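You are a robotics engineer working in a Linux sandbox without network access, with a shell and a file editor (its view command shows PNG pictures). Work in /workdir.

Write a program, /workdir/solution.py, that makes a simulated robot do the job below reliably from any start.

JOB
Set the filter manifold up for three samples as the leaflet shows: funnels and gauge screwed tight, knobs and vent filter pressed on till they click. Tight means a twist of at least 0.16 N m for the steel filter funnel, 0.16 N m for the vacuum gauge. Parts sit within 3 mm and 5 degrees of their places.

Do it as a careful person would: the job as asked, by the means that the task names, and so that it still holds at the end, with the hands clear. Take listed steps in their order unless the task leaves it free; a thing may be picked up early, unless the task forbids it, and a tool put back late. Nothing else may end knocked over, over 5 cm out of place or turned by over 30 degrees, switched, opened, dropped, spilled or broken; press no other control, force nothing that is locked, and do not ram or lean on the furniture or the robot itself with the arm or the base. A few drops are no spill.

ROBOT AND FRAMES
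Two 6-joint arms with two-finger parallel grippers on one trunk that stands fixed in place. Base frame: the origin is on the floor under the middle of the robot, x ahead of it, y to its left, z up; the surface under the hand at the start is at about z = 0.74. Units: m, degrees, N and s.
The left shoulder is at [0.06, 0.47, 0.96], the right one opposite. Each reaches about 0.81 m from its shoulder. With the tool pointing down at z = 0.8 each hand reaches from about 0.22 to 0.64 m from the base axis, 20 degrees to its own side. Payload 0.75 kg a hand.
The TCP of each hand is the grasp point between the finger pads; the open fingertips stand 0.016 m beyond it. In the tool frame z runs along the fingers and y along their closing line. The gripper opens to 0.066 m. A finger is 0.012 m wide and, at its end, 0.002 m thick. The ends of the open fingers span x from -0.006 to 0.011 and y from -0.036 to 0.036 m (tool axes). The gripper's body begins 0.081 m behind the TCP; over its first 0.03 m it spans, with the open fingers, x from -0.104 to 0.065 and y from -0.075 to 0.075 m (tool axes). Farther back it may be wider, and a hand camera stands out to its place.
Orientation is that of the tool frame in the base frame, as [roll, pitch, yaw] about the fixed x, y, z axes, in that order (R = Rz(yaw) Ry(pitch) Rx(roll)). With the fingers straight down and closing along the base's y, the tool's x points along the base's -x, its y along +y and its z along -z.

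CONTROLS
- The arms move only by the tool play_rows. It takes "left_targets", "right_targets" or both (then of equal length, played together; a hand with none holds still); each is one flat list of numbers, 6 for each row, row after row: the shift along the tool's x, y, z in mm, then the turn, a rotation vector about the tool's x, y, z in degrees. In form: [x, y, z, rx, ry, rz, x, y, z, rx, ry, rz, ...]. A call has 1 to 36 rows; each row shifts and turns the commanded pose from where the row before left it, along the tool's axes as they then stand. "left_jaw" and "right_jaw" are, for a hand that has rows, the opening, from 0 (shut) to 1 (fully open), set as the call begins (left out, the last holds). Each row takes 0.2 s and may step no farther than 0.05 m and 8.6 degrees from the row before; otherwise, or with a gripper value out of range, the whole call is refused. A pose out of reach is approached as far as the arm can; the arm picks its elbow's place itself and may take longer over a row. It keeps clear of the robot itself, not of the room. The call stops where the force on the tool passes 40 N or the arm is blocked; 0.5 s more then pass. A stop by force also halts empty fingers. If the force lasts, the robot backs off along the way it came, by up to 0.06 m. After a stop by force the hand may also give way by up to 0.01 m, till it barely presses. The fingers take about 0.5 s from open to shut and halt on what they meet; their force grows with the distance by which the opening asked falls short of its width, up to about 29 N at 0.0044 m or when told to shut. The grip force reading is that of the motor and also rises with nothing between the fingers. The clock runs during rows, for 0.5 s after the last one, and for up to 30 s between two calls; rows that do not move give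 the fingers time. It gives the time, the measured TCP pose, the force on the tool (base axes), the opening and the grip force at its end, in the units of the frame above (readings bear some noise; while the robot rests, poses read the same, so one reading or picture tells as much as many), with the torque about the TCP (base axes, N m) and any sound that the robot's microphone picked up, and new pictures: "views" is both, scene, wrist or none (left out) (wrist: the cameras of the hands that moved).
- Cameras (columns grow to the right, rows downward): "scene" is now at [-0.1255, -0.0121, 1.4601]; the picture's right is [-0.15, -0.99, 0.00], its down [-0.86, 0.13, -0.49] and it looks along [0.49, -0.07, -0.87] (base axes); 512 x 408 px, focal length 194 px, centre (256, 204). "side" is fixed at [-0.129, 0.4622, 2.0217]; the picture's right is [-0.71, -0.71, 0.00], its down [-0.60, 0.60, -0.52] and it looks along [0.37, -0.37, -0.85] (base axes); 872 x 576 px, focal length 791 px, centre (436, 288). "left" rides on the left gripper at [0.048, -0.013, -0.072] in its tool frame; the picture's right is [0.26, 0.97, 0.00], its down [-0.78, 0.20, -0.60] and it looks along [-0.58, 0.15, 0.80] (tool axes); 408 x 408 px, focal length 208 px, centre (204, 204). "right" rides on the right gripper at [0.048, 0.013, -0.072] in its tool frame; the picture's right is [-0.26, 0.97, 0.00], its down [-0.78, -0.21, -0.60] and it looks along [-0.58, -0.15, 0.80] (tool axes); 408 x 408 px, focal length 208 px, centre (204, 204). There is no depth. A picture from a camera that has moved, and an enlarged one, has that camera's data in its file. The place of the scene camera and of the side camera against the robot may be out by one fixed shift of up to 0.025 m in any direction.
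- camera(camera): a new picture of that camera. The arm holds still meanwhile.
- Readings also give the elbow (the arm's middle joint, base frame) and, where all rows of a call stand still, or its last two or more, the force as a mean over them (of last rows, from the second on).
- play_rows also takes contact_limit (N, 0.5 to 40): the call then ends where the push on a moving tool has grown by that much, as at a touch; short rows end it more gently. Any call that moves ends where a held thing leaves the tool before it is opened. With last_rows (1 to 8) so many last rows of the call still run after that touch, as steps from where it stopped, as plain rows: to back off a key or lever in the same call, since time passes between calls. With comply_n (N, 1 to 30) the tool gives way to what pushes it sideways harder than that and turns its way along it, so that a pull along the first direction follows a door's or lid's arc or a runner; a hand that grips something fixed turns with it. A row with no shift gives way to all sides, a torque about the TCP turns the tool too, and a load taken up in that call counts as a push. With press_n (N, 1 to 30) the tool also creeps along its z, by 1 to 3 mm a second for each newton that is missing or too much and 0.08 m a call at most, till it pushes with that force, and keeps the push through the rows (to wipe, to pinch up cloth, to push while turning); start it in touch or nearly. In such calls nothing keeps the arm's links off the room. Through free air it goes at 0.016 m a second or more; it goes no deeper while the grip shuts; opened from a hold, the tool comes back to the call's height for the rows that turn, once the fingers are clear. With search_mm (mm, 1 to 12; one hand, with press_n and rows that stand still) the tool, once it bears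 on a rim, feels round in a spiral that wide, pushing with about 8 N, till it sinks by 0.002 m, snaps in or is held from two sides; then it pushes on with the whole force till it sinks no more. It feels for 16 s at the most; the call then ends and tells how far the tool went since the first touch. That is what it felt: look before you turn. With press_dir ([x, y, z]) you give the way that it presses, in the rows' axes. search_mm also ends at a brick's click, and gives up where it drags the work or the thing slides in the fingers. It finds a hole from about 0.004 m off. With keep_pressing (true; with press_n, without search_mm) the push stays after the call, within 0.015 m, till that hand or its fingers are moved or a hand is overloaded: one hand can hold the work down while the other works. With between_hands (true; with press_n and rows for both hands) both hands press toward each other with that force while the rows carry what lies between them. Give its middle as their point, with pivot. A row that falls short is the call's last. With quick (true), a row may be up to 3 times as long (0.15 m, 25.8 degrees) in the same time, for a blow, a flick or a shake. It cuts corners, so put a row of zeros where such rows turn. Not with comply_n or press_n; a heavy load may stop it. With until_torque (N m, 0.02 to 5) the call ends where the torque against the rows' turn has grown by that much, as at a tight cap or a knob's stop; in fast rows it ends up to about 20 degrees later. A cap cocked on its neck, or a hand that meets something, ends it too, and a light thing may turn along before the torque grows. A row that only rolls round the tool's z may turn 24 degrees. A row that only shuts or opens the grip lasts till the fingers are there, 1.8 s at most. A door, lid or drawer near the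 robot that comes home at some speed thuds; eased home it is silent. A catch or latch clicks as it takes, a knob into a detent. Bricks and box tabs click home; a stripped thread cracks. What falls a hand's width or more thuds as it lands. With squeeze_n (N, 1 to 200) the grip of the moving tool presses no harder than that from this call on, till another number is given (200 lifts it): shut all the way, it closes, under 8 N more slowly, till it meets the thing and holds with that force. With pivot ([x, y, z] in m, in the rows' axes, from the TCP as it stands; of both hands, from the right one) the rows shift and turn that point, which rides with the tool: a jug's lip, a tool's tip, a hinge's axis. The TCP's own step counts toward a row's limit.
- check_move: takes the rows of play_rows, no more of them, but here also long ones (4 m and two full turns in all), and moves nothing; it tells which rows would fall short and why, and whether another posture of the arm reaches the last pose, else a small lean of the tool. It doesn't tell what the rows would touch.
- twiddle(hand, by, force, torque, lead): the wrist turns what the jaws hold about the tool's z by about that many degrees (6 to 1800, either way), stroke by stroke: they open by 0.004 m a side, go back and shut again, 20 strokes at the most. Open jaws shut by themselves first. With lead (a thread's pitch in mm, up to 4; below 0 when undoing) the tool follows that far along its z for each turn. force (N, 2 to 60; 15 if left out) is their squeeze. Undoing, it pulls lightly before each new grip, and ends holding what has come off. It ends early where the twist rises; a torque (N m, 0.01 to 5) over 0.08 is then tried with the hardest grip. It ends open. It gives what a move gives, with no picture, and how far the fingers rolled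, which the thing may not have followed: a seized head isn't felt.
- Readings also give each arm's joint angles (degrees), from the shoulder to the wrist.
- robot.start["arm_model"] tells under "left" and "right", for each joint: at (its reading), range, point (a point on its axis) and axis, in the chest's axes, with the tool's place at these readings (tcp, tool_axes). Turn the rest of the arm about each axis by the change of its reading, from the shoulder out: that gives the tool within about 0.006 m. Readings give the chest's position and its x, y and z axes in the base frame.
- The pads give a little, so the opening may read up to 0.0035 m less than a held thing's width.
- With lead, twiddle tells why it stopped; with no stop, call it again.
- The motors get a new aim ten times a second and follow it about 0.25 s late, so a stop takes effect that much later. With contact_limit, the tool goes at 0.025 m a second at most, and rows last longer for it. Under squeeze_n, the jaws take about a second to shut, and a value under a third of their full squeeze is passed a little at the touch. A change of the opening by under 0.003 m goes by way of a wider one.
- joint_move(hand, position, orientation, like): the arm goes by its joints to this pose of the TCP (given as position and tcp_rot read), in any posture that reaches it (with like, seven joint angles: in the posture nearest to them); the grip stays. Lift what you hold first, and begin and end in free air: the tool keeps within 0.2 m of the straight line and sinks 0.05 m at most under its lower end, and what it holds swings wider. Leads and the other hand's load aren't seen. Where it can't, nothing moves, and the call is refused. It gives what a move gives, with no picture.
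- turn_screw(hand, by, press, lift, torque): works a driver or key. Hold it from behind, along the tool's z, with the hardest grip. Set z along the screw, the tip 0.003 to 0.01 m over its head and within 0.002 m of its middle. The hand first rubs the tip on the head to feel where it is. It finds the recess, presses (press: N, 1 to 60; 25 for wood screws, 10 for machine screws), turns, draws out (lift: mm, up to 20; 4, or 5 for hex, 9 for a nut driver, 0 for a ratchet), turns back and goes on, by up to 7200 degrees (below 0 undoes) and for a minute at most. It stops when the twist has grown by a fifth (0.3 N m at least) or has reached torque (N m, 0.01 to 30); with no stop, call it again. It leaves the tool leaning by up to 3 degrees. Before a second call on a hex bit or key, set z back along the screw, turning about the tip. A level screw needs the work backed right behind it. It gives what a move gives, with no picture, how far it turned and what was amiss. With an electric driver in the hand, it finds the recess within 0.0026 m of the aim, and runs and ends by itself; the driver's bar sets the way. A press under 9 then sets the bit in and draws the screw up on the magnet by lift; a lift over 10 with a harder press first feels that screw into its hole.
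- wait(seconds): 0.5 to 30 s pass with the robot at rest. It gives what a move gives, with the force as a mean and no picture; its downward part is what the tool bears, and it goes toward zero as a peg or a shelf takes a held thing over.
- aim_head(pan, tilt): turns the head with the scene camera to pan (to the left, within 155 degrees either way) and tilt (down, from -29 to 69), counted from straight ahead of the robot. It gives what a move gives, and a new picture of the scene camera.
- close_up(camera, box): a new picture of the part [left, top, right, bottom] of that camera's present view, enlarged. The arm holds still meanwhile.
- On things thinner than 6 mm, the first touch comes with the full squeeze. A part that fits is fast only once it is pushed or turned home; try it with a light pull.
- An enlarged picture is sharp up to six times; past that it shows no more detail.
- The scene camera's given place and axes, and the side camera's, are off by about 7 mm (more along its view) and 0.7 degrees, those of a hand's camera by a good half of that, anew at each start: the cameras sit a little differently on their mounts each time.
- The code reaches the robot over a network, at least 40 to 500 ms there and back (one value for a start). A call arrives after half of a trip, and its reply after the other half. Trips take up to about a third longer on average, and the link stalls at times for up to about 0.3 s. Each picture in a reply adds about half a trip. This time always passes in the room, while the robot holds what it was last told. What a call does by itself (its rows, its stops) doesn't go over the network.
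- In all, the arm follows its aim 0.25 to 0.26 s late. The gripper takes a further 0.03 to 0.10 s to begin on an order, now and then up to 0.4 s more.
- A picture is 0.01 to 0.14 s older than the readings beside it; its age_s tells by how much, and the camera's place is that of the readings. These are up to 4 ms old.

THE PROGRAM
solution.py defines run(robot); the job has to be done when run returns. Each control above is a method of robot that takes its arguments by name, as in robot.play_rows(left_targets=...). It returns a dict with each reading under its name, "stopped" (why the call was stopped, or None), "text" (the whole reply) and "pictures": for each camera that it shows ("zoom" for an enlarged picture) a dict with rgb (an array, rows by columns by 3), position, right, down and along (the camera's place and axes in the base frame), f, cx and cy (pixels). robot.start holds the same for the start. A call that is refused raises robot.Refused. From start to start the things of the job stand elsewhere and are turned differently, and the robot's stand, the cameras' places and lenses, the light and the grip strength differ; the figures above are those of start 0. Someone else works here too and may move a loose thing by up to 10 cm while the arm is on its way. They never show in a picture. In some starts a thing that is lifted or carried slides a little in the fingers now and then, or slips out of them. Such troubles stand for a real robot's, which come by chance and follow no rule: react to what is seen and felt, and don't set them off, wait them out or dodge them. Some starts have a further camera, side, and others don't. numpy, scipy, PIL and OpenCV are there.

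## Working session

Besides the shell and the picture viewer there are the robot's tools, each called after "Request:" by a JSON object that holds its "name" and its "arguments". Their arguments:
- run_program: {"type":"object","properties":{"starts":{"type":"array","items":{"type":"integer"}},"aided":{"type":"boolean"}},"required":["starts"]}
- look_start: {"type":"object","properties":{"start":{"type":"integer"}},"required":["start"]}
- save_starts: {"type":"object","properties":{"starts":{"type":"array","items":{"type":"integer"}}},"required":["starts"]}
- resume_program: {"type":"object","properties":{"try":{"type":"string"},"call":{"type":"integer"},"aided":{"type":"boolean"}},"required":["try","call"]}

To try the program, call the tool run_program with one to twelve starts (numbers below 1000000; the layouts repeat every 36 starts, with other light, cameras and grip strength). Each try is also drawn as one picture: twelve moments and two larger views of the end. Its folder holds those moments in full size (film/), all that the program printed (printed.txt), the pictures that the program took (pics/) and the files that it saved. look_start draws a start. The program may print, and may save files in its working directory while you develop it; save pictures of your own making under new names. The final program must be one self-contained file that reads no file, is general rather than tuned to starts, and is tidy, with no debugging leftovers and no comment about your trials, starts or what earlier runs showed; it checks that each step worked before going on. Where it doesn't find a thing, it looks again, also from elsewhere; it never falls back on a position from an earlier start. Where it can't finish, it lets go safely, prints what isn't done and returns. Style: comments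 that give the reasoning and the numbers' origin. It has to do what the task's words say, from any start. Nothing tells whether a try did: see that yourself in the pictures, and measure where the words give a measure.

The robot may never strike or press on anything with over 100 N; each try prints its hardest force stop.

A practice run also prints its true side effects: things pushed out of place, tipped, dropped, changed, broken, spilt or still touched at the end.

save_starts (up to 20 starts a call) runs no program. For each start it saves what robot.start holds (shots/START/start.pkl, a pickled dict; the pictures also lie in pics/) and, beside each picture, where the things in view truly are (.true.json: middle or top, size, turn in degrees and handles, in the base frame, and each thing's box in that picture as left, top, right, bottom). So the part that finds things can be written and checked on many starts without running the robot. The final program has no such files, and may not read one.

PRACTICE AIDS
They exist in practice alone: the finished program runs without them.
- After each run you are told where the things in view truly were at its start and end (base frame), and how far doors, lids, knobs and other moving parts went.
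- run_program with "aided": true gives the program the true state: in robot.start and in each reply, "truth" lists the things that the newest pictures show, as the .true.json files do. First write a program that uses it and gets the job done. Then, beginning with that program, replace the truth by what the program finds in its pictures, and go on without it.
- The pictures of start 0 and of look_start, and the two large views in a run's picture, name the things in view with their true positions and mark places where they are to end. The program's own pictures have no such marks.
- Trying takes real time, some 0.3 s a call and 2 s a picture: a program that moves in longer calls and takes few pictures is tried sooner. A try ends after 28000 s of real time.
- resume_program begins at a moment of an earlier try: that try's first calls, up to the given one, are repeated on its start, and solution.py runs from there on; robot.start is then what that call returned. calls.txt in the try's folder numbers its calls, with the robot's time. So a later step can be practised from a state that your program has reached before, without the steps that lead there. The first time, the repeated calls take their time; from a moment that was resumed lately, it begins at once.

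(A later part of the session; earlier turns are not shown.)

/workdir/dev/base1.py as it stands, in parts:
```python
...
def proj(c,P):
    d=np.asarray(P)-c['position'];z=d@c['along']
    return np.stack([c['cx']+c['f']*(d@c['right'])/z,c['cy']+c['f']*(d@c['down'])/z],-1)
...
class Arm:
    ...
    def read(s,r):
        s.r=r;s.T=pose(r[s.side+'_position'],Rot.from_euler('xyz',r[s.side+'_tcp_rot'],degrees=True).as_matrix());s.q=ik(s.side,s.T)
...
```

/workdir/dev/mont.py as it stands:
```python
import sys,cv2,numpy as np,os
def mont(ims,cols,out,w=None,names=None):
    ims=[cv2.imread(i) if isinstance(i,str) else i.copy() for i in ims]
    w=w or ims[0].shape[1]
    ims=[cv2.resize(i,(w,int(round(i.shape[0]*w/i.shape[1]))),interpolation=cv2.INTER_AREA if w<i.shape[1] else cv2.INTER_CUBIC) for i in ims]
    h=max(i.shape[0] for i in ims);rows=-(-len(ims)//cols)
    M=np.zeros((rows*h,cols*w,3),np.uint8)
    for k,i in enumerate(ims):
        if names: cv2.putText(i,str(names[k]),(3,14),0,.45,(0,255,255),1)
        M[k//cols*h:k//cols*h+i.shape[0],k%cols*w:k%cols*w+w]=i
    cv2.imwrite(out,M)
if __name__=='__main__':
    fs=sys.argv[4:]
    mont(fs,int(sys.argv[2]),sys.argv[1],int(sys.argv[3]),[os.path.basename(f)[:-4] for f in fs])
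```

View /workdir/v/a.png

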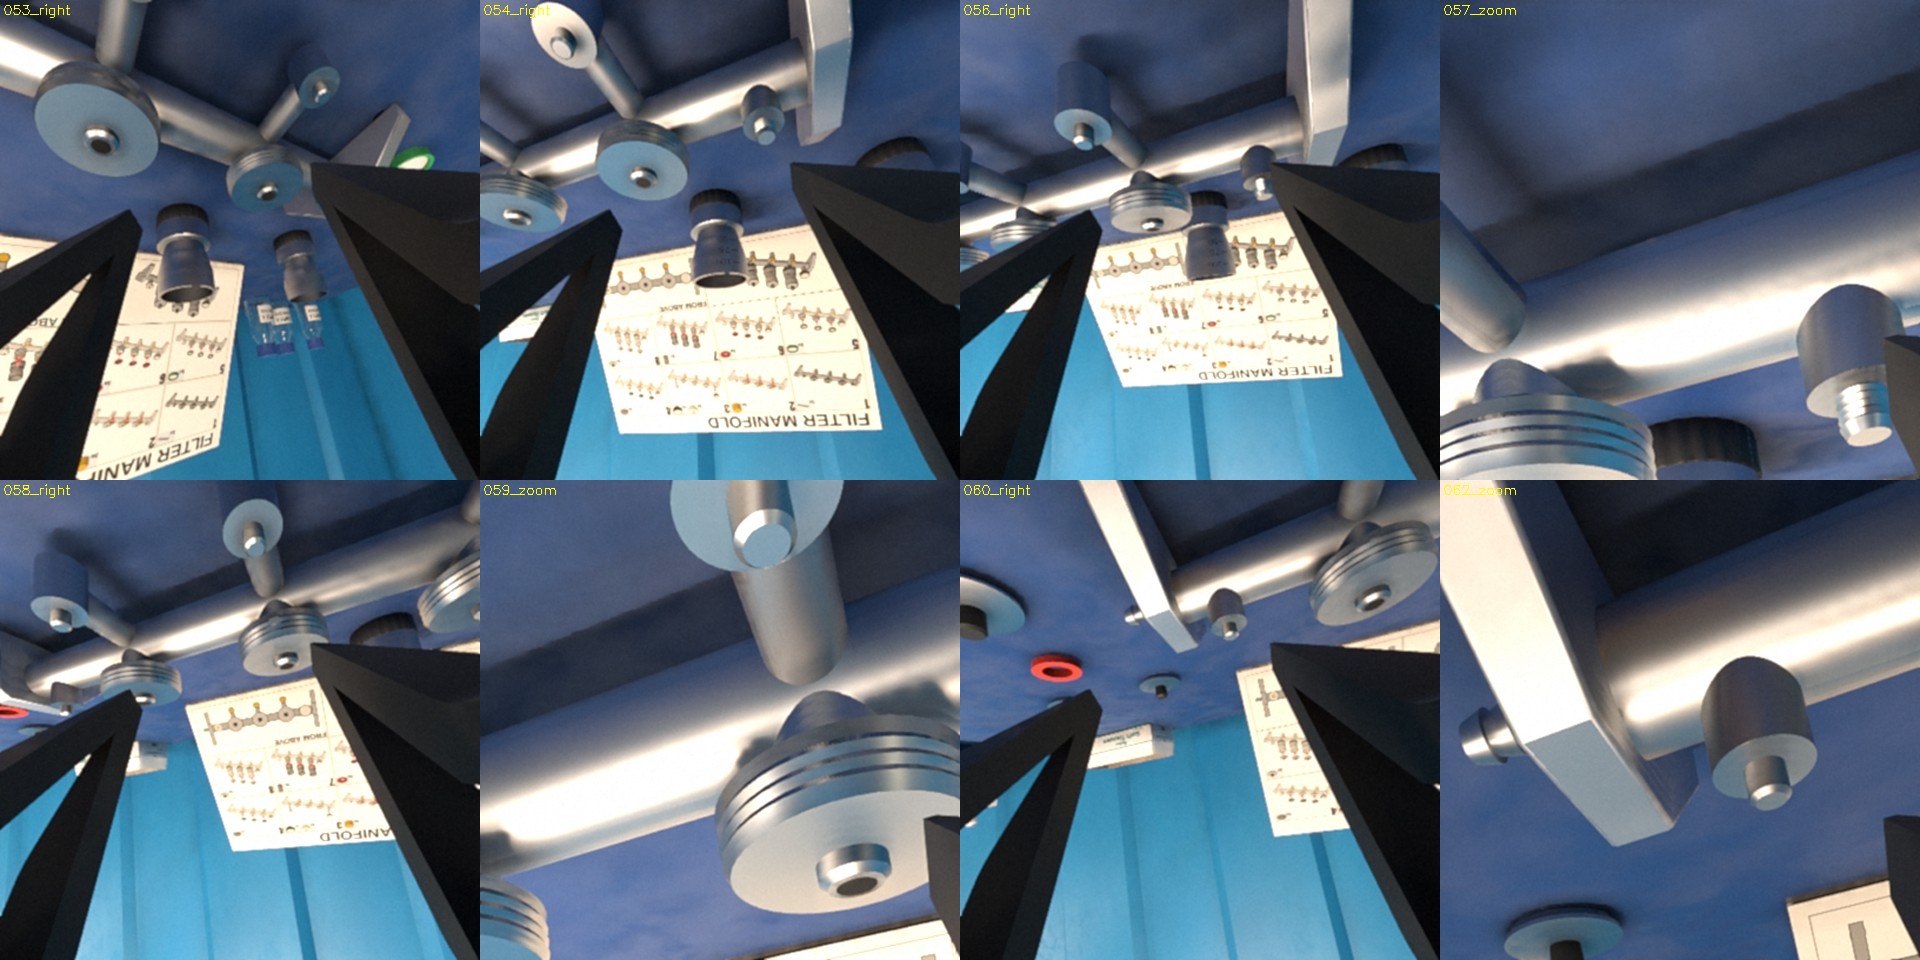

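```bash
cd /workdir; mkdir -p src; cat > src/10_geometry.py <<'E'
# --------------------------------------------------------------------------
# Poses
# --------------------------------------------------------------------------

MM = 0.001
X, Y, Z = np.eye(3)


def turn(axis, degrees):
    return Rotation.from_rotvec(np.radians(degrees) * axis).as_matrix()


def pose(position=(0, 0, 0), rotation=None):
    T = np.eye(4)
    T[:3, 3] = position
    if rotation is not None:
        T[:3, :3] = rotation
    return T


def inv(T):
    return pose(-T[:3, :3].T @ T[:3, 3], T[:3, :3].T)


def apply(T, points):
    return np.asarray(points) @ T[:3, :3].T + T[:3, 3]


def to_pose(step):
    """The pose of a step: three shifts (m) and a rotation vector (rad)."""
    return pose(step[:3], Rotation.from_rotvec(step[3:]).as_matrix())


def to_step(T):
    return np.r_[T[:3, 3], Rotation.from_matrix(T[:3, :3]).as_rotvec()]


def raised(T, height):
    return pose(Z * height) @ T


def unit(v):
    return v / (np.linalg.norm(v, axis=-1, keepdims=True) + 1e-12)


def lean(T):
    """Degrees between the z axis of a pose and that of its frame."""
    return np.degrees(np.arccos(np.clip(T[2, 2], -1, 1)))


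def swing(a, b):
    """The least rotation that takes direction a to direction b."""
    axis = np.cross(a, b)
    return turn(unit(axis), np.degrees(np.arctan2(norm(axis), a @ b)))


def carry(T):
    """Maps a small step in the frame T to the same step in T's parent."""
    A = np.zeros((6, 6))
    A[:3, :3] = A[3:, 3:] = T[:3, :3]
    A[:3, 3:] = np.cross(T[:3, 3], T[:3, :3].T).T
    return A


def spread(mm, degrees, about=None):
    """Covariance of a small step, from its deviations along/about the axes."""
    s = np.r_[np.ones(3) * mm * MM, np.ones(3) * np.radians(degrees)]
    A = np.eye(6) if about is None else carry(about)
    return A @ np.diag(s ** 2) @ A.T


E
cat > src/20_shapes.py <<'E'
# --------------------------------------------------------------------------
# Shapes: what their edges look like from a point, and what they hide
# --------------------------------------------------------------------------

class Turned:
    """A turned body. Its profile and its further circles (bores, steps) are
    lists of (radius, height) in mm; the profile runs from bottom to top."""

    def __init__(self, profile, circles=(), at=(0, 0, 0), axis=Z, ends=True):
        self.profile = np.array(profile) * MM
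        self.circles = np.array((list(profile) if ends else []) + list(circles)) * MM
        self.frame = pose(np.array(at) * MM, swing(Z, axis))
        self.walls = [(a, b) for a, b in zip(self.profile, self.profile[1:]) if b[1] > a[1]]

    def edges(self, eye, gap):
        """Points on the circles and the two flanks, with their directions."""
        eye = apply(inv(self.frame), eye)
        points, ways = [], []
        for r, z in self.circles:
            a = np.linspace(0, 2 * np.pi, max(10, int(2 * np.pi * r / gap)), endpoint=False)
            points.append(np.c_[r * np.cos(a), r * np.sin(a), z + 0 * a])
            ways.append(np.c_[-np.sin(a), np.cos(a), 0 * a])
        for (r0, z0), (r1, z1) in self.walls:
            graze = (r0 + (r1 - r0) * (eye[2] - z0) / (z1 - z0)) / (norm(eye[:2]) + 1e-9)
            if abs(graze) < 0.95:
                for side in (-1, 1):
                    a = np.arctan2(eye[1], eye[0]) + side * np.arccos(graze)
                    out = np.array([np.cos(a), np.sin(a), 0])
                    p, w = along_line(out * r0 + Z * z0, out * r1 + Z * z1, gap)
                    points.append(p)
                    ways.append(w)
        if not points:
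            return np.zeros((0, 3)), np.zeros((0, 3))
        return apply(self.frame, np.vstack(points)), np.vstack(ways) @ self.frame[:3, :3].T

    def hides(self, eye, points, margin):
        """Which sight lines pass through the body, grown by the margin."""
        back = inv(self.frame)
        eye = apply(back, eye)
        d = apply(back, points) - eye
        dz = np.where(abs(d[:, 2]) < 1e-9, 1e-9, d[:, 2])
        hidden = np.zeros(len(d), bool)
        bottom, top = self.profile[0, 1], self.profile[-1, 1]
        for (r0, z0), (r1, z1) in self.walls:
            low = z0 - (margin if z0 == bottom else -0.05 * MM)
            high = z1 + (margin if z1 == top else -0.05 * MM)
            ta, tb = (low - eye[2]) / dz, (high - eye[2]) / dz
            t0, t1 = np.maximum(np.minimum(ta, tb), 0), np.minimum(np.maximum(ta, tb), 1)
            slope = (r1 - r0) / (z1 - z0)
            r = r0 + margin + slope * (eye[2] - z0)
            # Inside the wall's cone, a t^2 + 2 b t + c is below zero.
            a = d[:, 0] ** 2 + d[:, 1] ** 2 - (slope * dz) ** 2
            b = d[:, :2] @ eye[:2] - r * slope * dz
            c = eye[:2] @ eye[:2] - r * r
            for t in (t0, t1, np.clip(-b / np.maximum(a, 1e-12), t0, t1)):
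                hidden |= (t0 < t1) & (a * t * t + 2 * b * t + c < 0)
        return hidden


class Block:
    """The convex hull of some corners (mm); lines names the pairs of corners
    whose edges show well."""

    def __init__(self, corners, lines=()):
        self.corners = np.array(corners) * MM
        self.lines = lines
        self.faces = np.unique(ConvexHull(self.corners).equations.round(6), axis=0)

    def edges(self, eye, gap):
        parts = [along_line(self.corners[i], self.corners[j], gap) for i, j in self.lines]
        parts.append((np.zeros((0, 3)), np.zeros((0, 3))))
        return np.vstack([p for p, _ in parts]), np.vstack([w for _, w in parts])

    def hides(self, eye, points, margin):
        outside = self.faces[:, :3] @ eye + self.faces[:, 3] - margin
        rate = (points - eye) @ self.faces[:, :3].T
        t = -outside / np.where(abs(rate) < 1e-12, 1e-12, rate)
        return np.where(rate < 0, t, 0).max(1, initial=0) < np.where(rate >= 0, t, 1).min(1, initial=1)


def along_line(a, b, gap):
    n = int(norm(b - a) / gap)
    t = (np.arange(n)[:, None] + 0.5) / max(n, 1)
    return a + t * (b - a), np.tile(unit(b - a), (n, 1))


def hidden_by(things, eye, points, margin):
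    """things is a list of (shape, pose); a shape is a list of bodies."""
    hidden = np.zeros(len(points), bool)
    for shape, T in things:
        back = inv(T)
        own_eye, own = apply(back, eye), apply(back, points)
        for body in shape:
            hidden |= body.hides(own_eye, own, margin)
    return hidden


def visible_edges(things, eye, gap):
    points, ways = [], []
    for shape, T in things:
        for body in shape:
            p, w = body.edges(apply(inv(T), eye), gap)
            points.append(apply(T, p))
            ways.append(w @ T[:3, :3].T)
    points, ways = np.vstack(points), np.vstack(ways)
    # Shrunk a little, so that no body hides its own outline.
    seen = ~hidden_by(things, eye, points, -0.15 * MM)
    return points[seen], ways[seen]


E
cat > src/30_vision.py <<'E'
# --------------------------------------------------------------------------
# Fitting shapes to the edges in a picture
# --------------------------------------------------------------------------

class View:
    """A picture with its pinhole model and its colour gradients."""

    def __init__(self, picture):
        self.rgb = np.asarray(picture["rgb"])
        self.f = picture["f"]
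        # Pixel centres lie half a pixel inside the corner that cx, cy count from.
        self.centre = np.array([picture["cx"], picture["cy"]]) - 0.5
        self.size = np.array(self.rgb.shape[1::-1])
        axes = np.c_[picture["right"], picture["down"], picture["along"]]
        self.told = pose(picture["position"], Rotation.from_matrix(axes).as_matrix())
        # The square root gives edges in the shade as much say as those in the glare.
        tone = cv2.GaussianBlur(np.sqrt(self.rgb.astype(np.float32) + 10), (0, 0), 0.8)
        self.gx = cv2.Scharr(tone, cv2.CV_32F, 1, 0) / 32
        self.gy = cv2.Scharr(tone, cv2.CV_32F, 0, 1) / 32
        self.power = (self.gx ** 2 + self.gy ** 2).sum(2)
        # Most pixels are on no edge, so the median gradient is the grain.
        self.faint = max(0.2, 2.5 * float(np.sqrt(np.median(self.power))))

    def project(self, points):
        return points[..., :2] / np.maximum(points[..., 2:], 1e-3) * self.f + self.centre

    def ray(self, pixel):
        return np.r_[(np.asarray(pixel) - self.centre) / self.f, 1]

    def shows(self, pixels, border=2):
        return np.all((pixels > border) & (pixels < self.size - 1 - border), axis=-1)

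    def trace(self, T, points, ways):
        """Pixels of edge points at the pose T, and the edges' normals there."""
        at = self.project(apply(T, points))
        way = unit(self.project(apply(T, points + ways * 1e-4)) - at)
        return at, np.c_[-way[:, 1], way[:, 0]]

    def edge_offsets(self, at, normals, reach):
        """How far along each normal the likeliest edge lies; nan for none."""
        steps = np.arange(-reach - 1, reach + 1.01, 0.5)
        grid = at[:, None] + normals[:, None] * steps[:, None]
        gx, gy = sample(self.gx, grid), sample(self.gy, grid)
        nx, ny = normals[:, 0, None, None], normals[:, 1, None, None]
        across = norm(gx * nx + gy * ny, axis=2)
        along = norm(gy * nx - gx * ny, axis=2)[:, 2:-2]
        mid = across[:, 2:-2]
        peak = ((mid >= across[:, 1:-3]) & (mid > across[:, 3:-1])
                & (mid > self.faint) & (along < 0.6 * mid))
        worth = peak * mid / (mid + 2 * self.faint) * np.exp(-(steps[2:-2] / reach) ** 2)
        i, k = np.arange(len(at)), worth.argmax(1) + 2
        a, b, c = across[i, k - 2], across[i, k], across[i, k + 2]
        fine = np.clip(0.5 * (c - a) / np.maximum(2 * b - a - c, 1e-6), -0.5, 0.5)
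        return np.where(peak.any(1), steps[k] + fine, np.nan)

    def edge_field(self, blur):
        """Edge directions as doubled angles, so that dark-to-light and
        light-to-dark count alike: polished steel shows both."""
        scale = 1 / (self.power + (2 * self.faint) ** 2)
        field = np.dstack([(self.gx ** 2 - self.gy ** 2).sum(2) * scale,
                           2 * (self.gx * self.gy).sum(2) * scale])
        return cv2.GaussianBlur(field, (0, 0), blur)

    def best_shifts(self, at, normals, reach, count):
        """The picture shifts within reach that lay most points on like edges."""
        pad = cv2.copyMakeBorder(self.edge_field(1.2), *[reach] * 4, cv2.BORDER_CONSTANT)
        doubled = np.c_[normals[:, 0] ** 2 - normals[:, 1] ** 2,
                        2 * normals[:, 0] * normals[:, 1]].astype(np.float32)
        n = 2 * reach + 1
        score = np.zeros((n, n), np.float32)
        for (u, v), (c, s) in zip(np.rint(at).astype(int), doubled):
            score += pad[v:v + n, u:u + n, 0] * c + pad[v:v + n, u:u + n, 1] * s
        return [spot - reach for spot, _ in peaks(score, 4, count)]


def sample(image, pixels):
    return cv2.remap(image, pixels.astype(np.float32), None, cv2.INTER_LINEAR,
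                     borderMode=cv2.BORDER_REPLICATE)


def peaks(score, apart, count):
    """The highest local maxima, as ((column, row), value)."""
    rows, cols = np.nonzero(score == cv2.dilate(score, np.ones((2 * apart + 1,) * 2, np.uint8)))
    order = np.argsort(-score[rows, cols])[:count]
    return [(np.array([cols[i], rows[i]]), float(score[rows[i], cols[i]])) for i in order]


# T: the things' frame in the camera's; cov: its covariance in the things'
# frame; share: the part of their visible edges that was found; count: how many
# edge points that is; surprise: deviations between the guess and the fit.
Fit = namedtuple("Fit", "T cov share count surprise")


def outline(view, things, T, screens=(), pixels=3.0):
    """Edge points of the things that the view should show, pixels apart.
    screens are other things, posed in the camera's frame, that may be in the way."""
    eye = inv(T)[:3, 3]
    near = min(norm(apply(P, body.frame[:3, 3]) - eye) if isinstance(body, Turned)
               else norm(apply(P, body.corners[0]) - eye)
               for shape, P in things for body in shape)
    points, ways = visible_edges(things, eye, max(0.5 * MM, pixels * near / view.f))
    ahead = apply(T, points)
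    keep = (ahead[:, 2] > 0.015) & view.shows(view.project(ahead))
    keep[keep] = ~hidden_by(screens, np.zeros(3), ahead[keep], 1.2 * MM)
    return points[keep], ways[keep]


def refine(view, points, ways, T, guess, cov, reaches):
    """Gauss-Newton on the distances to the nearest edges, held by the guess."""
    hold = np.linalg.inv(cov)
    # Neighbouring points err alike, so that a whole outline is worth about 40
    # independent readings of 0.35 px.
    worth = min(1.0, 40 / len(points)) / 0.35 ** 2
    for reach in reaches:
        at, normals = view.trace(T, points, ways)
        miss = view.edge_offsets(at, normals, reach)
        found = np.isfinite(miss)
        miss, p, n = miss[found], points[found], normals[found]
        c = apply(T, p)
        push = np.c_[n, -(n * c[:, :2]).sum(1) / c[:, 2]] * (view.f / c[:, 2:]) @ T[:3, :3]
        J = np.c_[push, np.cross(p, push)]
        off = to_step(inv(guess) @ T)
        step = np.zeros(6)
        for _ in range(4):
            w = worth / (1 + ((miss - J @ step) / (0.4 * reach)) ** 2) ** 2
            info = hold + J.T @ (J * w[:, None])
            step = np.linalg.solve(info, J.T @ (w * miss) - hold @ off)
        T = T @ to_pose(step)
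    count = int((abs(miss - J @ step) < 0.8).sum())
    off = to_step(inv(guess) @ T)
    return Fit(T, np.linalg.inv(info), count / len(points), count, np.sqrt(off @ hold @ off))


def fit(view, things, guess, cov, screens=(), search=0):
    """The pose near the guess at which the things' edges lie on the picture's.
    With search (pixels), several shifted starts compete first."""
    points, ways = outline(view, things, guess, screens, 5.0)
    if len(points) < 8:
        return Fit(guess, cov, 0.0, 0, 0.0)
    starts = [guess]
    if search:
        # Each shift is made by the step that the covariance finds cheapest.
        middle = points.mean(0)
        at = view.project(apply(guess, middle))
        J = np.array([view.project(apply(guess @ to_pose(e * 1e-5), middle)) - at
                      for e in np.eye(6)]).T / 1e-5
        gain = cov @ J.T @ np.linalg.inv(J @ cov @ J.T)
        shifts = view.best_shifts(*view.trace(guess, points, ways), int(search), 3)
        starts += [guess @ to_pose(gain @ shift) for shift in shifts]
    rough = [refine(view, points, ways, T, guess, cov, (7, 6, 5, 4, 3, 2.5)) for T in starts]
    best = max(rough, key=lambda r: r.share - 0.003 * r.surprise ** 2)
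    points, ways = outline(view, things, best.T, screens)
    if len(points) < 8:
        return Fit(guess, cov, 0.0, 0, 0.0)
    return refine(view, points, ways, best.T, guess, cov, (4, 3, 2.5, 2, 2))


E
cat > src/00_head.py <<'E'
"""Sets the filter manifold up."""

from collections import namedtuple

import cv2
import numpy as np
from numpy.linalg import norm
from scipy.spatial import ConvexHull
from scipy.spatial.transform import Rotation


E
cat > dev/lib.py <<'E'
import glob,pickle,sys,os,time,json
for _f in sorted(glob.glob('/workdir/src/[0-8]*.py')): exec(compile(open(_f).read(),_f,'exec'))
sys.path.insert(0,'/workdir/dev')
from mont import mont
np.set_printoptions(precision=4,suppress=True,linewidth=200)
def draw(view,items,sc=2,im=None):
    """items: (things,T,screens)"""
    if im is None: im=cv2.resize(view.rgb[:,:,::-1],None,fx=sc,fy=sc,interpolation=cv2.INTER_CUBIC)
    for things,T,screens in items:
        p,w=outline(view,things,T,screens)
        if not len(p): continue
        at,n=view.trace(T,p,w);m=view.edge_offsets(at,n,2)
        for a,k in zip(at,m):
            cv2.circle(im,tuple(np.rint(((a+.5)*sc-.5)*16).astype(int)),10,(0,255,0) if abs(k)<.8 else (255,0,255),-1,cv2.LINE_8,4)
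    return im
I=np.eye(4)
E
cat > dev/t1.py <<'E'
from lib import *
P0=dict(pitch=100,dz=66,dr=24,dt=12,pr=6,ph=5,hr=3.5,vx=58,vz=42,vr=11.5,vb=18,vpr=4,vph=9,py=170,pz=58,por=9.5,gr=4.5,gh=9,fr=3.5,fh=8,tz=30,tr=14,ar=7,f0=195,f1=209,fx=70,fz=14,tx=18,ftz=50)
def man(p,feet=True):
    g=type('o',(),p);S=[]
    for y in (g.pitch,0,-g.pitch):
        S.append(Turned([(g.dr,g.dz-g.dt),(g.dr,g.dz),(g.pr,g.dz),(g.pr,g.dz+g.ph-1),(g.pr-1,g.dz+g.ph)],[(g.dr,g.dz-g.dt),(g.dr,g.dz),(g.pr,g.dz),(g.hr,g.dz+g.ph)],at=(0,y,0),ends=False))
        S.append(Turned([(g.vr,g.vb),(g.vr,g.vz),(g.vpr,g.vz),(g.vpr,g.vz+g.vph-1)],at=(-g.vx,y,0)))
        S.append(Turned([(g.ar,-g.vx),(g.ar,0)],at=(0,y,g.tz),axis=X,ends=False))
    for s,r,h in ((1,g.gr,g.gh),(-1,g.fr,g.fh)):
        S.append(Turned([(g.por,g.tz),(g.por,g.pz),(r,g.pz),(r,g.pz+h-1)],at=(0,s*g.py,0)))
        if feet:
            prof=[(-g.fx,0),(-g.fx,g.fz),(-g.tx,g.ftz),(g.tx,g.ftz),(g.fx,g.fz),(g.fx,0)]
            S.append(Block([(x,s*y,z) for y in (g.f0,g.f1) for x,z in prof],[(k+i,k+(i+1)%6) for k in (0,6) for i in range(6)]+[(i,i+6) for i in range(6)]))
    S.append(Turned([(g.tr,-g.f0),(g.tr,g.f0)],at=(0,0,g.tz),axis=Y,ends=False))
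    return [(S,I)]
if __name__=='__main__':
    L=pickle.load(open('../runs/005_start0/log.pkl','rb'))
    M=pose([.433,-.195,.74],turn(Z,2.5))
    ims=[]
    for tag,side,q,r in L:
        if tag in('view','tilt'):
            v=View(r['pictures']['right']);G=inv(v.told)@M;t=time.time()
            f=fit(v,man(P0,False),G,spread(10,4,inv(G)),search=40)
            print(tag,f.share,f.count,f.surprise,to_step(inv(v.told)@M@inv(f.T))*[1e3,1e3,1e3,57.3,57.3,57.3],time.time()-t)
            ims.append(draw(v,[(man(P0),f.T,[])]))
    mont([ims[i] for i in (1,2,5,9,15,18)],3,'../v/a.png',640)
E
cd dev; python3 t1.py
```

```text
view 0.5024154589371981 104 3.4686582657134197 [22.4124 12.3737 15.1585  3.6538 -5.2918 -2.8667] 0.05585360527038574
view 0.45014245014245013 158 2.6893594809996517 [ 6.9237 16.935  12.2754  5.7325 -1.8541  0.6862] 0.10364699363708496
view 0.2640218878248974 193 2.1115518209210906 [-11.3219   4.4864   7.6207   2.2164   4.129    4.0338] 0.11106634140014648
view 0.39864864864864863 295 2.0036269320203197 [ -0.7913 -11.9145   2.8483  -4.4854   2.1924   3.6173] 0.10378146171569824
view 0.17077175697865354 104 2.0723148623196725 [ 1.2909 -8.5385 -3.9759 -3.9577  5.8421  2.0881] 0.09195113182067871
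view 0.3169230769230769 206 1.9359741948821325 [-4.362   9.7594  0.7893  4.5076  3.0777  3.6631] 0.11130261421203613
view 0.3645680819912152 249 1.8696471131170478 [ 7.3145 11.6713  2.5851  4.392  -2.337  -0.5333] 0.09968161582946777
view 0.5077220077220077 263 2.687948555607424 [18.0995  1.6304  8.488  -0.4483 -6.2475 -2.8113] 0.08532404899597168
view 0.4020618556701031 312 2.0314276369858173 [12.1744 -0.513   4.3174 -0.6794 -5.3873 -2.9713] 0.10359835624694824
view 0.3197879858657244 181 2.0207271470715127 [ 1.1027 11.7155  3.8746  6.3516  0.083  -0.1918] 0.08864498138427734
view 0.5114285714285715 179 2.2877345442454162 [ 9.9793 11.5656  6.1258  6.1698  0.3666  2.197 ] 0.06978797912597656
view 0.6420664206642066 174 1.53745878715612 [ 5.0966 -0.0683  3.8575 -2.1503  3.5953  3.5068] 0.06564712524414062
view 0.37177747625508817 274 0.9915876344377398 [ 5.0047  3.9951 -1.4567  1.6501 -2.4721  0.436 ] 0.1092367172241211
tilt 0.24644549763033174 52 1.8690867454696163 [-5.218  -5.5499 -5.1084 -5.1064 -3.6581  2.105 ] 0.0619356632232666
tilt 0.22166666666666668 133 0.9210683299436356 [ 0.7654 -1.4221  3.0009 -2.0221 -2.5097 -0.9498] 0.10327982902526855
tilt 0.28597122302158273 159 1.252272811576543 [-1.2027 -0.1192  4.707   2.0959  2.3124  3.2884] 0.0915536880493164
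tilt 0.401673640167364 192 1.4856364405235127 [ 4.7259  3.5315  9.7851  2.0299 -3.1027 -0.3735] 0.08551168441772461
tilt 0.2972972972972973 198 0.629504618473533 [-4.4994  1.3523  1.1152 -1.553  -0.2934  0.3363] 0.09745264053344727
tilt 0.2316043425814234 192 1.2705272659700448 [-9.0365  4.2325  0.2228 -3.0125  0.8229 -0.294 ] 0.12058591842651367
tilt 0.26421404682274247 79 2.381836706232729 [-16.3927  11.3265   8.2668  -2.1851  -0.0352   3.8544] 0.07114171981811523
```

View /workdir/v/a.png

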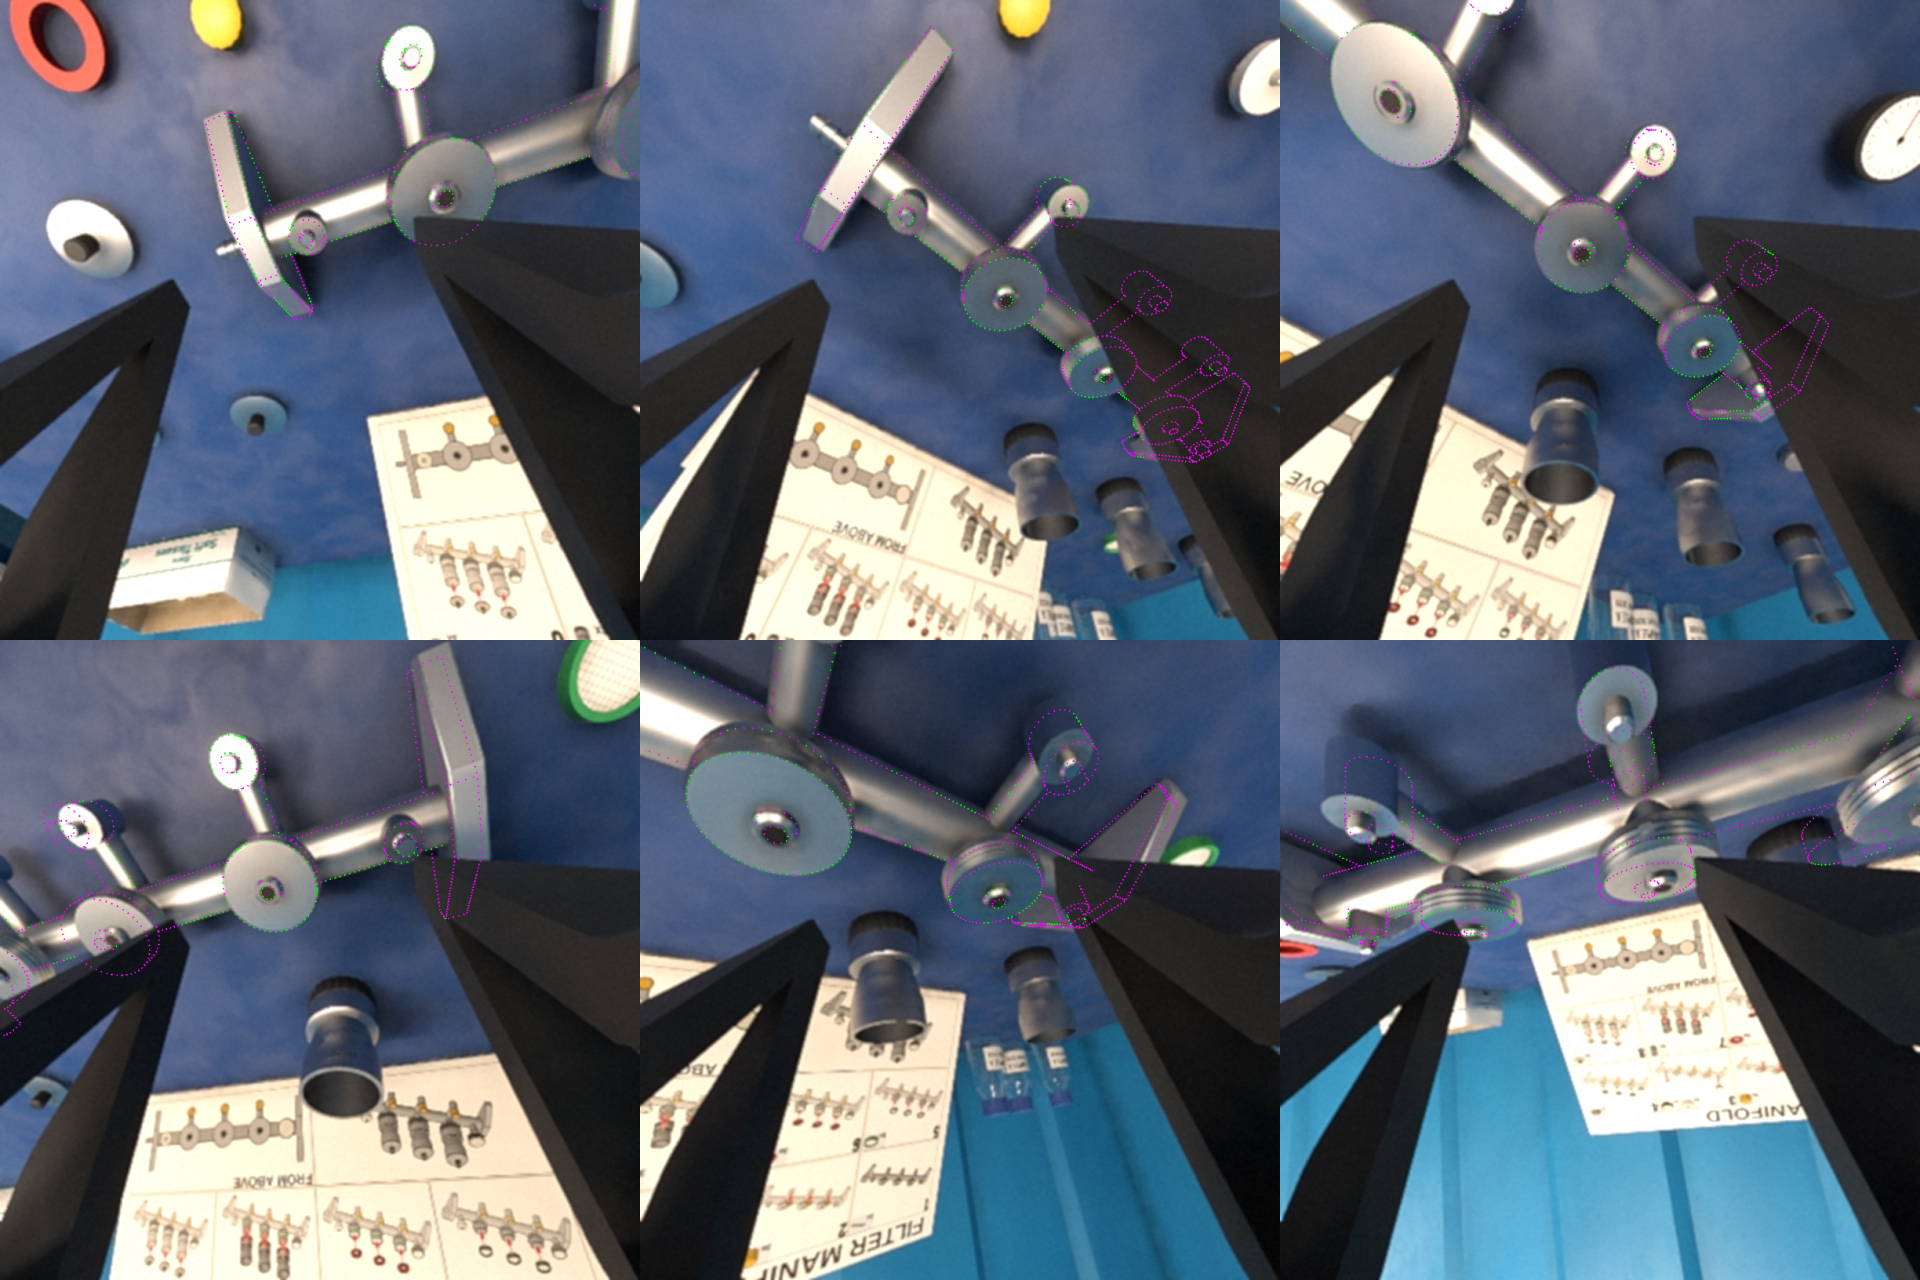

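```bash
cd /workdir/dev; cat > ba.py <<'E'
from lib import *
def raw(things,eye,gap):
    P=[];W=[]
    for shape,T in things:
        for b in shape:
            p,w=b.edges(apply(inv(T),eye),gap);P.append(apply(T,p));W.append(w@T[:3,:3].T)
    return np.vstack(P),np.vstack(W)
def ba_step(model,p,free,obs,reach,damp=1.0):
    """obs: dicts with v,T,G,cov,mask(optional),screens"""
    H=np.eye(len(free))*damp;b=np.zeros(len(free));base=model(p)
    alt=[model({**p,k:p[k]+1e-4}) for k in free]
    for o in obs:
        v,T=o['v'],o['T'];eye=inv(T)[:3,3];gap=.00093713
        P,W=raw(base,eye,gap);C=apply(T,P);at,n=v.trace(T,P,W)
        k=(C[:,2]>.015)&v.shows(at)
        k[k]=~hidden_by(base,eye,P[k],-.00015)&~hidden_by(o.get('screens',()),np.zeros(3),C[k],.0012)
        if 'mask' in o: k[k]=~o['mask'][at[k,1].astype(int),at[k,0].astype(int)]
        if k.sum()<10: continue
        m=np.full(len(P),np.nan);m[k]=v.edge_offsets(at[k],n[k],reach*o.get('zoom',1));k=np.isfinite(m)
        Jp=np.array([((v.project(apply(T,raw(a,eye,gap)[0][k]))-at[k])*n[k]).sum(1)/1e-4 for a in alt]).T
        Jc=np.array([((v.project(apply(T@to_pose(e*1e-6),P[k]))-at[k])*n[k]).sum(1)/1e-6 for e in np.eye(6)]).T
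        m=m[k];w=1/(1+(m/(.6*reach*o.get('zoom',1)))**2)**2
        hold=np.linalg.inv(o['cov']);off=to_step(inv(o['G'])@T)
        A=Jc.T@(Jc*w[:,None])+hold;B=Jc.T@(Jp*w[:,None]);a=Jc.T@(w*m)-hold@off
        H+=Jp.T@(Jp*w[:,None])-B.T@np.linalg.solve(A,B);b+=Jp.T@(w*m)-B.T@np.linalg.solve(A,a)
        o['lin']=(A,B,a)
    d=np.linalg.solve(H,b)
    for o in obs:
        if 'lin' in o:
            A,B,a=o.pop('lin');o['T']=o['T']@to_pose(np.linalg.solve(A,a-B@d))
    p=dict(p)
    for k,x in zip(free,d): p[k]+=x
    return p
E
cat > t2.py <<'E'
from t1 import *
from ba import *
L=pickle.load(open('../runs/005_start0/log.pkl','rb'))
L2=pickle.load(open('../runs/003_start0/log.pkl','rb'))
M=pose([.433,-.195,.74],turn(Z,2.5))
obs=[]
for l in L+L2:
    if l[0] in('view','tilt'):
        v=View(l[-1]['pictures']['right']);G=inv(v.told)@M
        obs.append(dict(v=v,G=G,T=G,cov=spread(10,4,inv(G))))
mx=np.max([cv2.blur(o['v'].rgb,(3,3)).max(2) for o in obs],0)
mask=cv2.dilate((np.median([cv2.blur(o['v'].rgb,(3,3)).max(2) for o in obs],0)<60).astype(np.uint8),np.ones((9,9)))>0
for o in obs:o['mask']=mask
p=dict(P0);free=[k for k in p if k not in('pitch',)]
for rnd in range(4):
    for o in obs:
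        f=fit(o['v'],man(p,rnd>0),o['G'],o['cov'],search=40);o['T']=f.T;o['s']=f.share
    for reach in ((6,5,4,3,3,2) if rnd<3 else (3,2,2,1.5,1.5)):
        p=ba_step(man,p,free,obs,reach)
    print(np.round([o['s'] for o in obs],2));print({k:round(float(x),2) for k,x in p.items()})
pickle.dump(p,open('man.pkl','wb'))
mont([draw(obs[i]['v'],[(man(p),obs[i]['T'],[])]) for i in (1,17,5,9,19,18)],3,'../v/a.png',640)
ims=[]
for n in ('072','080','081'):
    im=cv2.imread(f'../runs/003_start0/pics/{n}_right.png');im=np.clip((im/255.)**.5*400,0,255).astype(np.uint8)
    im=cv2.resize(im,None,fx=1.5,fy=1.5)
    for k in range(0,408,50):
        cv2.putText(im,str(k),(int(k*1.5),10),0,.35,(0,0,255));cv2.putText(im,str(k),(0,int(k*1.5)),0,.35,(0,0,255))
    ims.append(im)
mont(ims,3,'../v/b.png')
E
time python3 t2.py
```

```text
[0.5  0.45 0.26 0.4  0.17 0.32 0.36 0.51 0.4  0.32 0.51 0.64 0.37 0.25 0.22 0.29 0.4  0.3  0.23 0.26 0.38 0.32 0.35 0.38 0.35 0.38 0.38]
{'pitch': 100.0, 'dz': 65.62, 'dr': 24.97, 'dt': 13.55, 'pr': 7.04, 'ph': 5.32, 'hr': 3.98, 'vx': 58.8, 'vz': 38.42, 'vr': 11.86, 'vb': 14.17, 'vpr': 4.13, 'vph': 10.68, 'py': 171.19, 'pz': 57.35, 'por': 10.61, 'gr': 4.07, 'gh': 10.13, 'fr': 3.8, 'fh': 8.17, 'tz': 28.27, 'tr': 15.79, 'ar': 6.27, 'f0': 196.87, 'f1': 213.16, 'fx': 71.63, 'fz': 12.2, 'tx': 23.33, 'ftz': 50.14}
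[0.77 0.69 0.32 0.51 0.55 0.5  0.57 0.75 0.62 0.56 0.67 0.76 0.5  0.31 0.59 0.49 0.69 0.51 0.18 0.21 0.6  0.47 0.49 0.58 0.42 0.56 0.63]
{'pitch': 100.0, 'dz': 64.97, 'dr': 25.01, 'dt': 15.24, 'pr': 7.28, 'ph': 5.35, 'hr': 4.01, 'vx': 58.89, 'vz': 37.55, 'vr': 11.87, 'vb': 13.26, 'vpr': 4.12, 'vph': 10.2, 'py': 171.3, 'pz': 56.56, 'por': 10.61, 'gr': 4.08, 'gh': 10.67, 'fr': 3.91, 'fh': 7.84, 'tz': 27.61, 'tr': 15.85, 'ar': 6.06, 'f0': 196.72, 'f1': 213.03, 'fx': 71.62, 'fz': 11.74, 'tx': 23.23, 'ftz': 49.69}
[0.78 0.66 0.33 0.52 0.55 0.49 0.58 0.76 0.65 0.23 0.69 0.78 0.51 0.27 0.64 0.5  0.69 0.51 0.2  0.21 0.62 0.48 0.5  0.61 0.44 0.58 0.65]
{'pitch': 100.0, 'dz': 65.03, 'dr': 25.01, 'dt': 15.39, 'pr': 7.29, 'ph': 5.26, 'hr': 4.04, 'vx': 58.89, 'vz': 37.57, 'vr': 11.87, 'vb': 13.26, 'vpr': 4.13, 'vph': 10.26, 'py': 171.36, 'pz': 56.52, 'por': 10.61, 'gr': 4.08, 'gh': 10.72, 'fr': 3.96, 'fh': 7.76, 'tz': 27.6, 'tr': 15.86, 'ar': 6.02, 'f0': 196.78, 'f1': 213.12, 'fx': 71.65, 'fz': 11.78, 'tx': 23.23, 'ftz': 49.73}
[0.78 0.66 0.33 0.53 0.56 0.49 0.58 0.76 0.65 0.21 0.69 0.78 0.51 0.28 0.64 0.5  0.7  0.51 0.18 0.23 0.63 0.47 0.5  0.62 0.44 0.58 0.64]
{'pitch': 100.0, 'dz': 64.93, 'dr': 25.0, 'dt': 15.65, 'pr': 7.37, 'ph': 5.46, 'hr': 3.98, 'vx': 58.88, 'vz': 37.49, 'vr': 11.9, 'vb': 13.21, 'vpr': 4.19, 'vph': 10.11, 'py': 171.3, 'pz': 56.5, 'por': 10.63, 'gr': 4.04, 'gh': 10.71, 'fr': 3.99, 'fh': 7.84, 'tz': 27.58, 'tr': 15.85, 'ar': 5.9, 'f0': 196.66, 'f1': 213.04, 'fx': 71.64, 'fz': 11.68, 'tx': 23.28, 'ftz': 49.69}
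real	1m55.209s
user	2m37.343s
sys	0m0.271s
```

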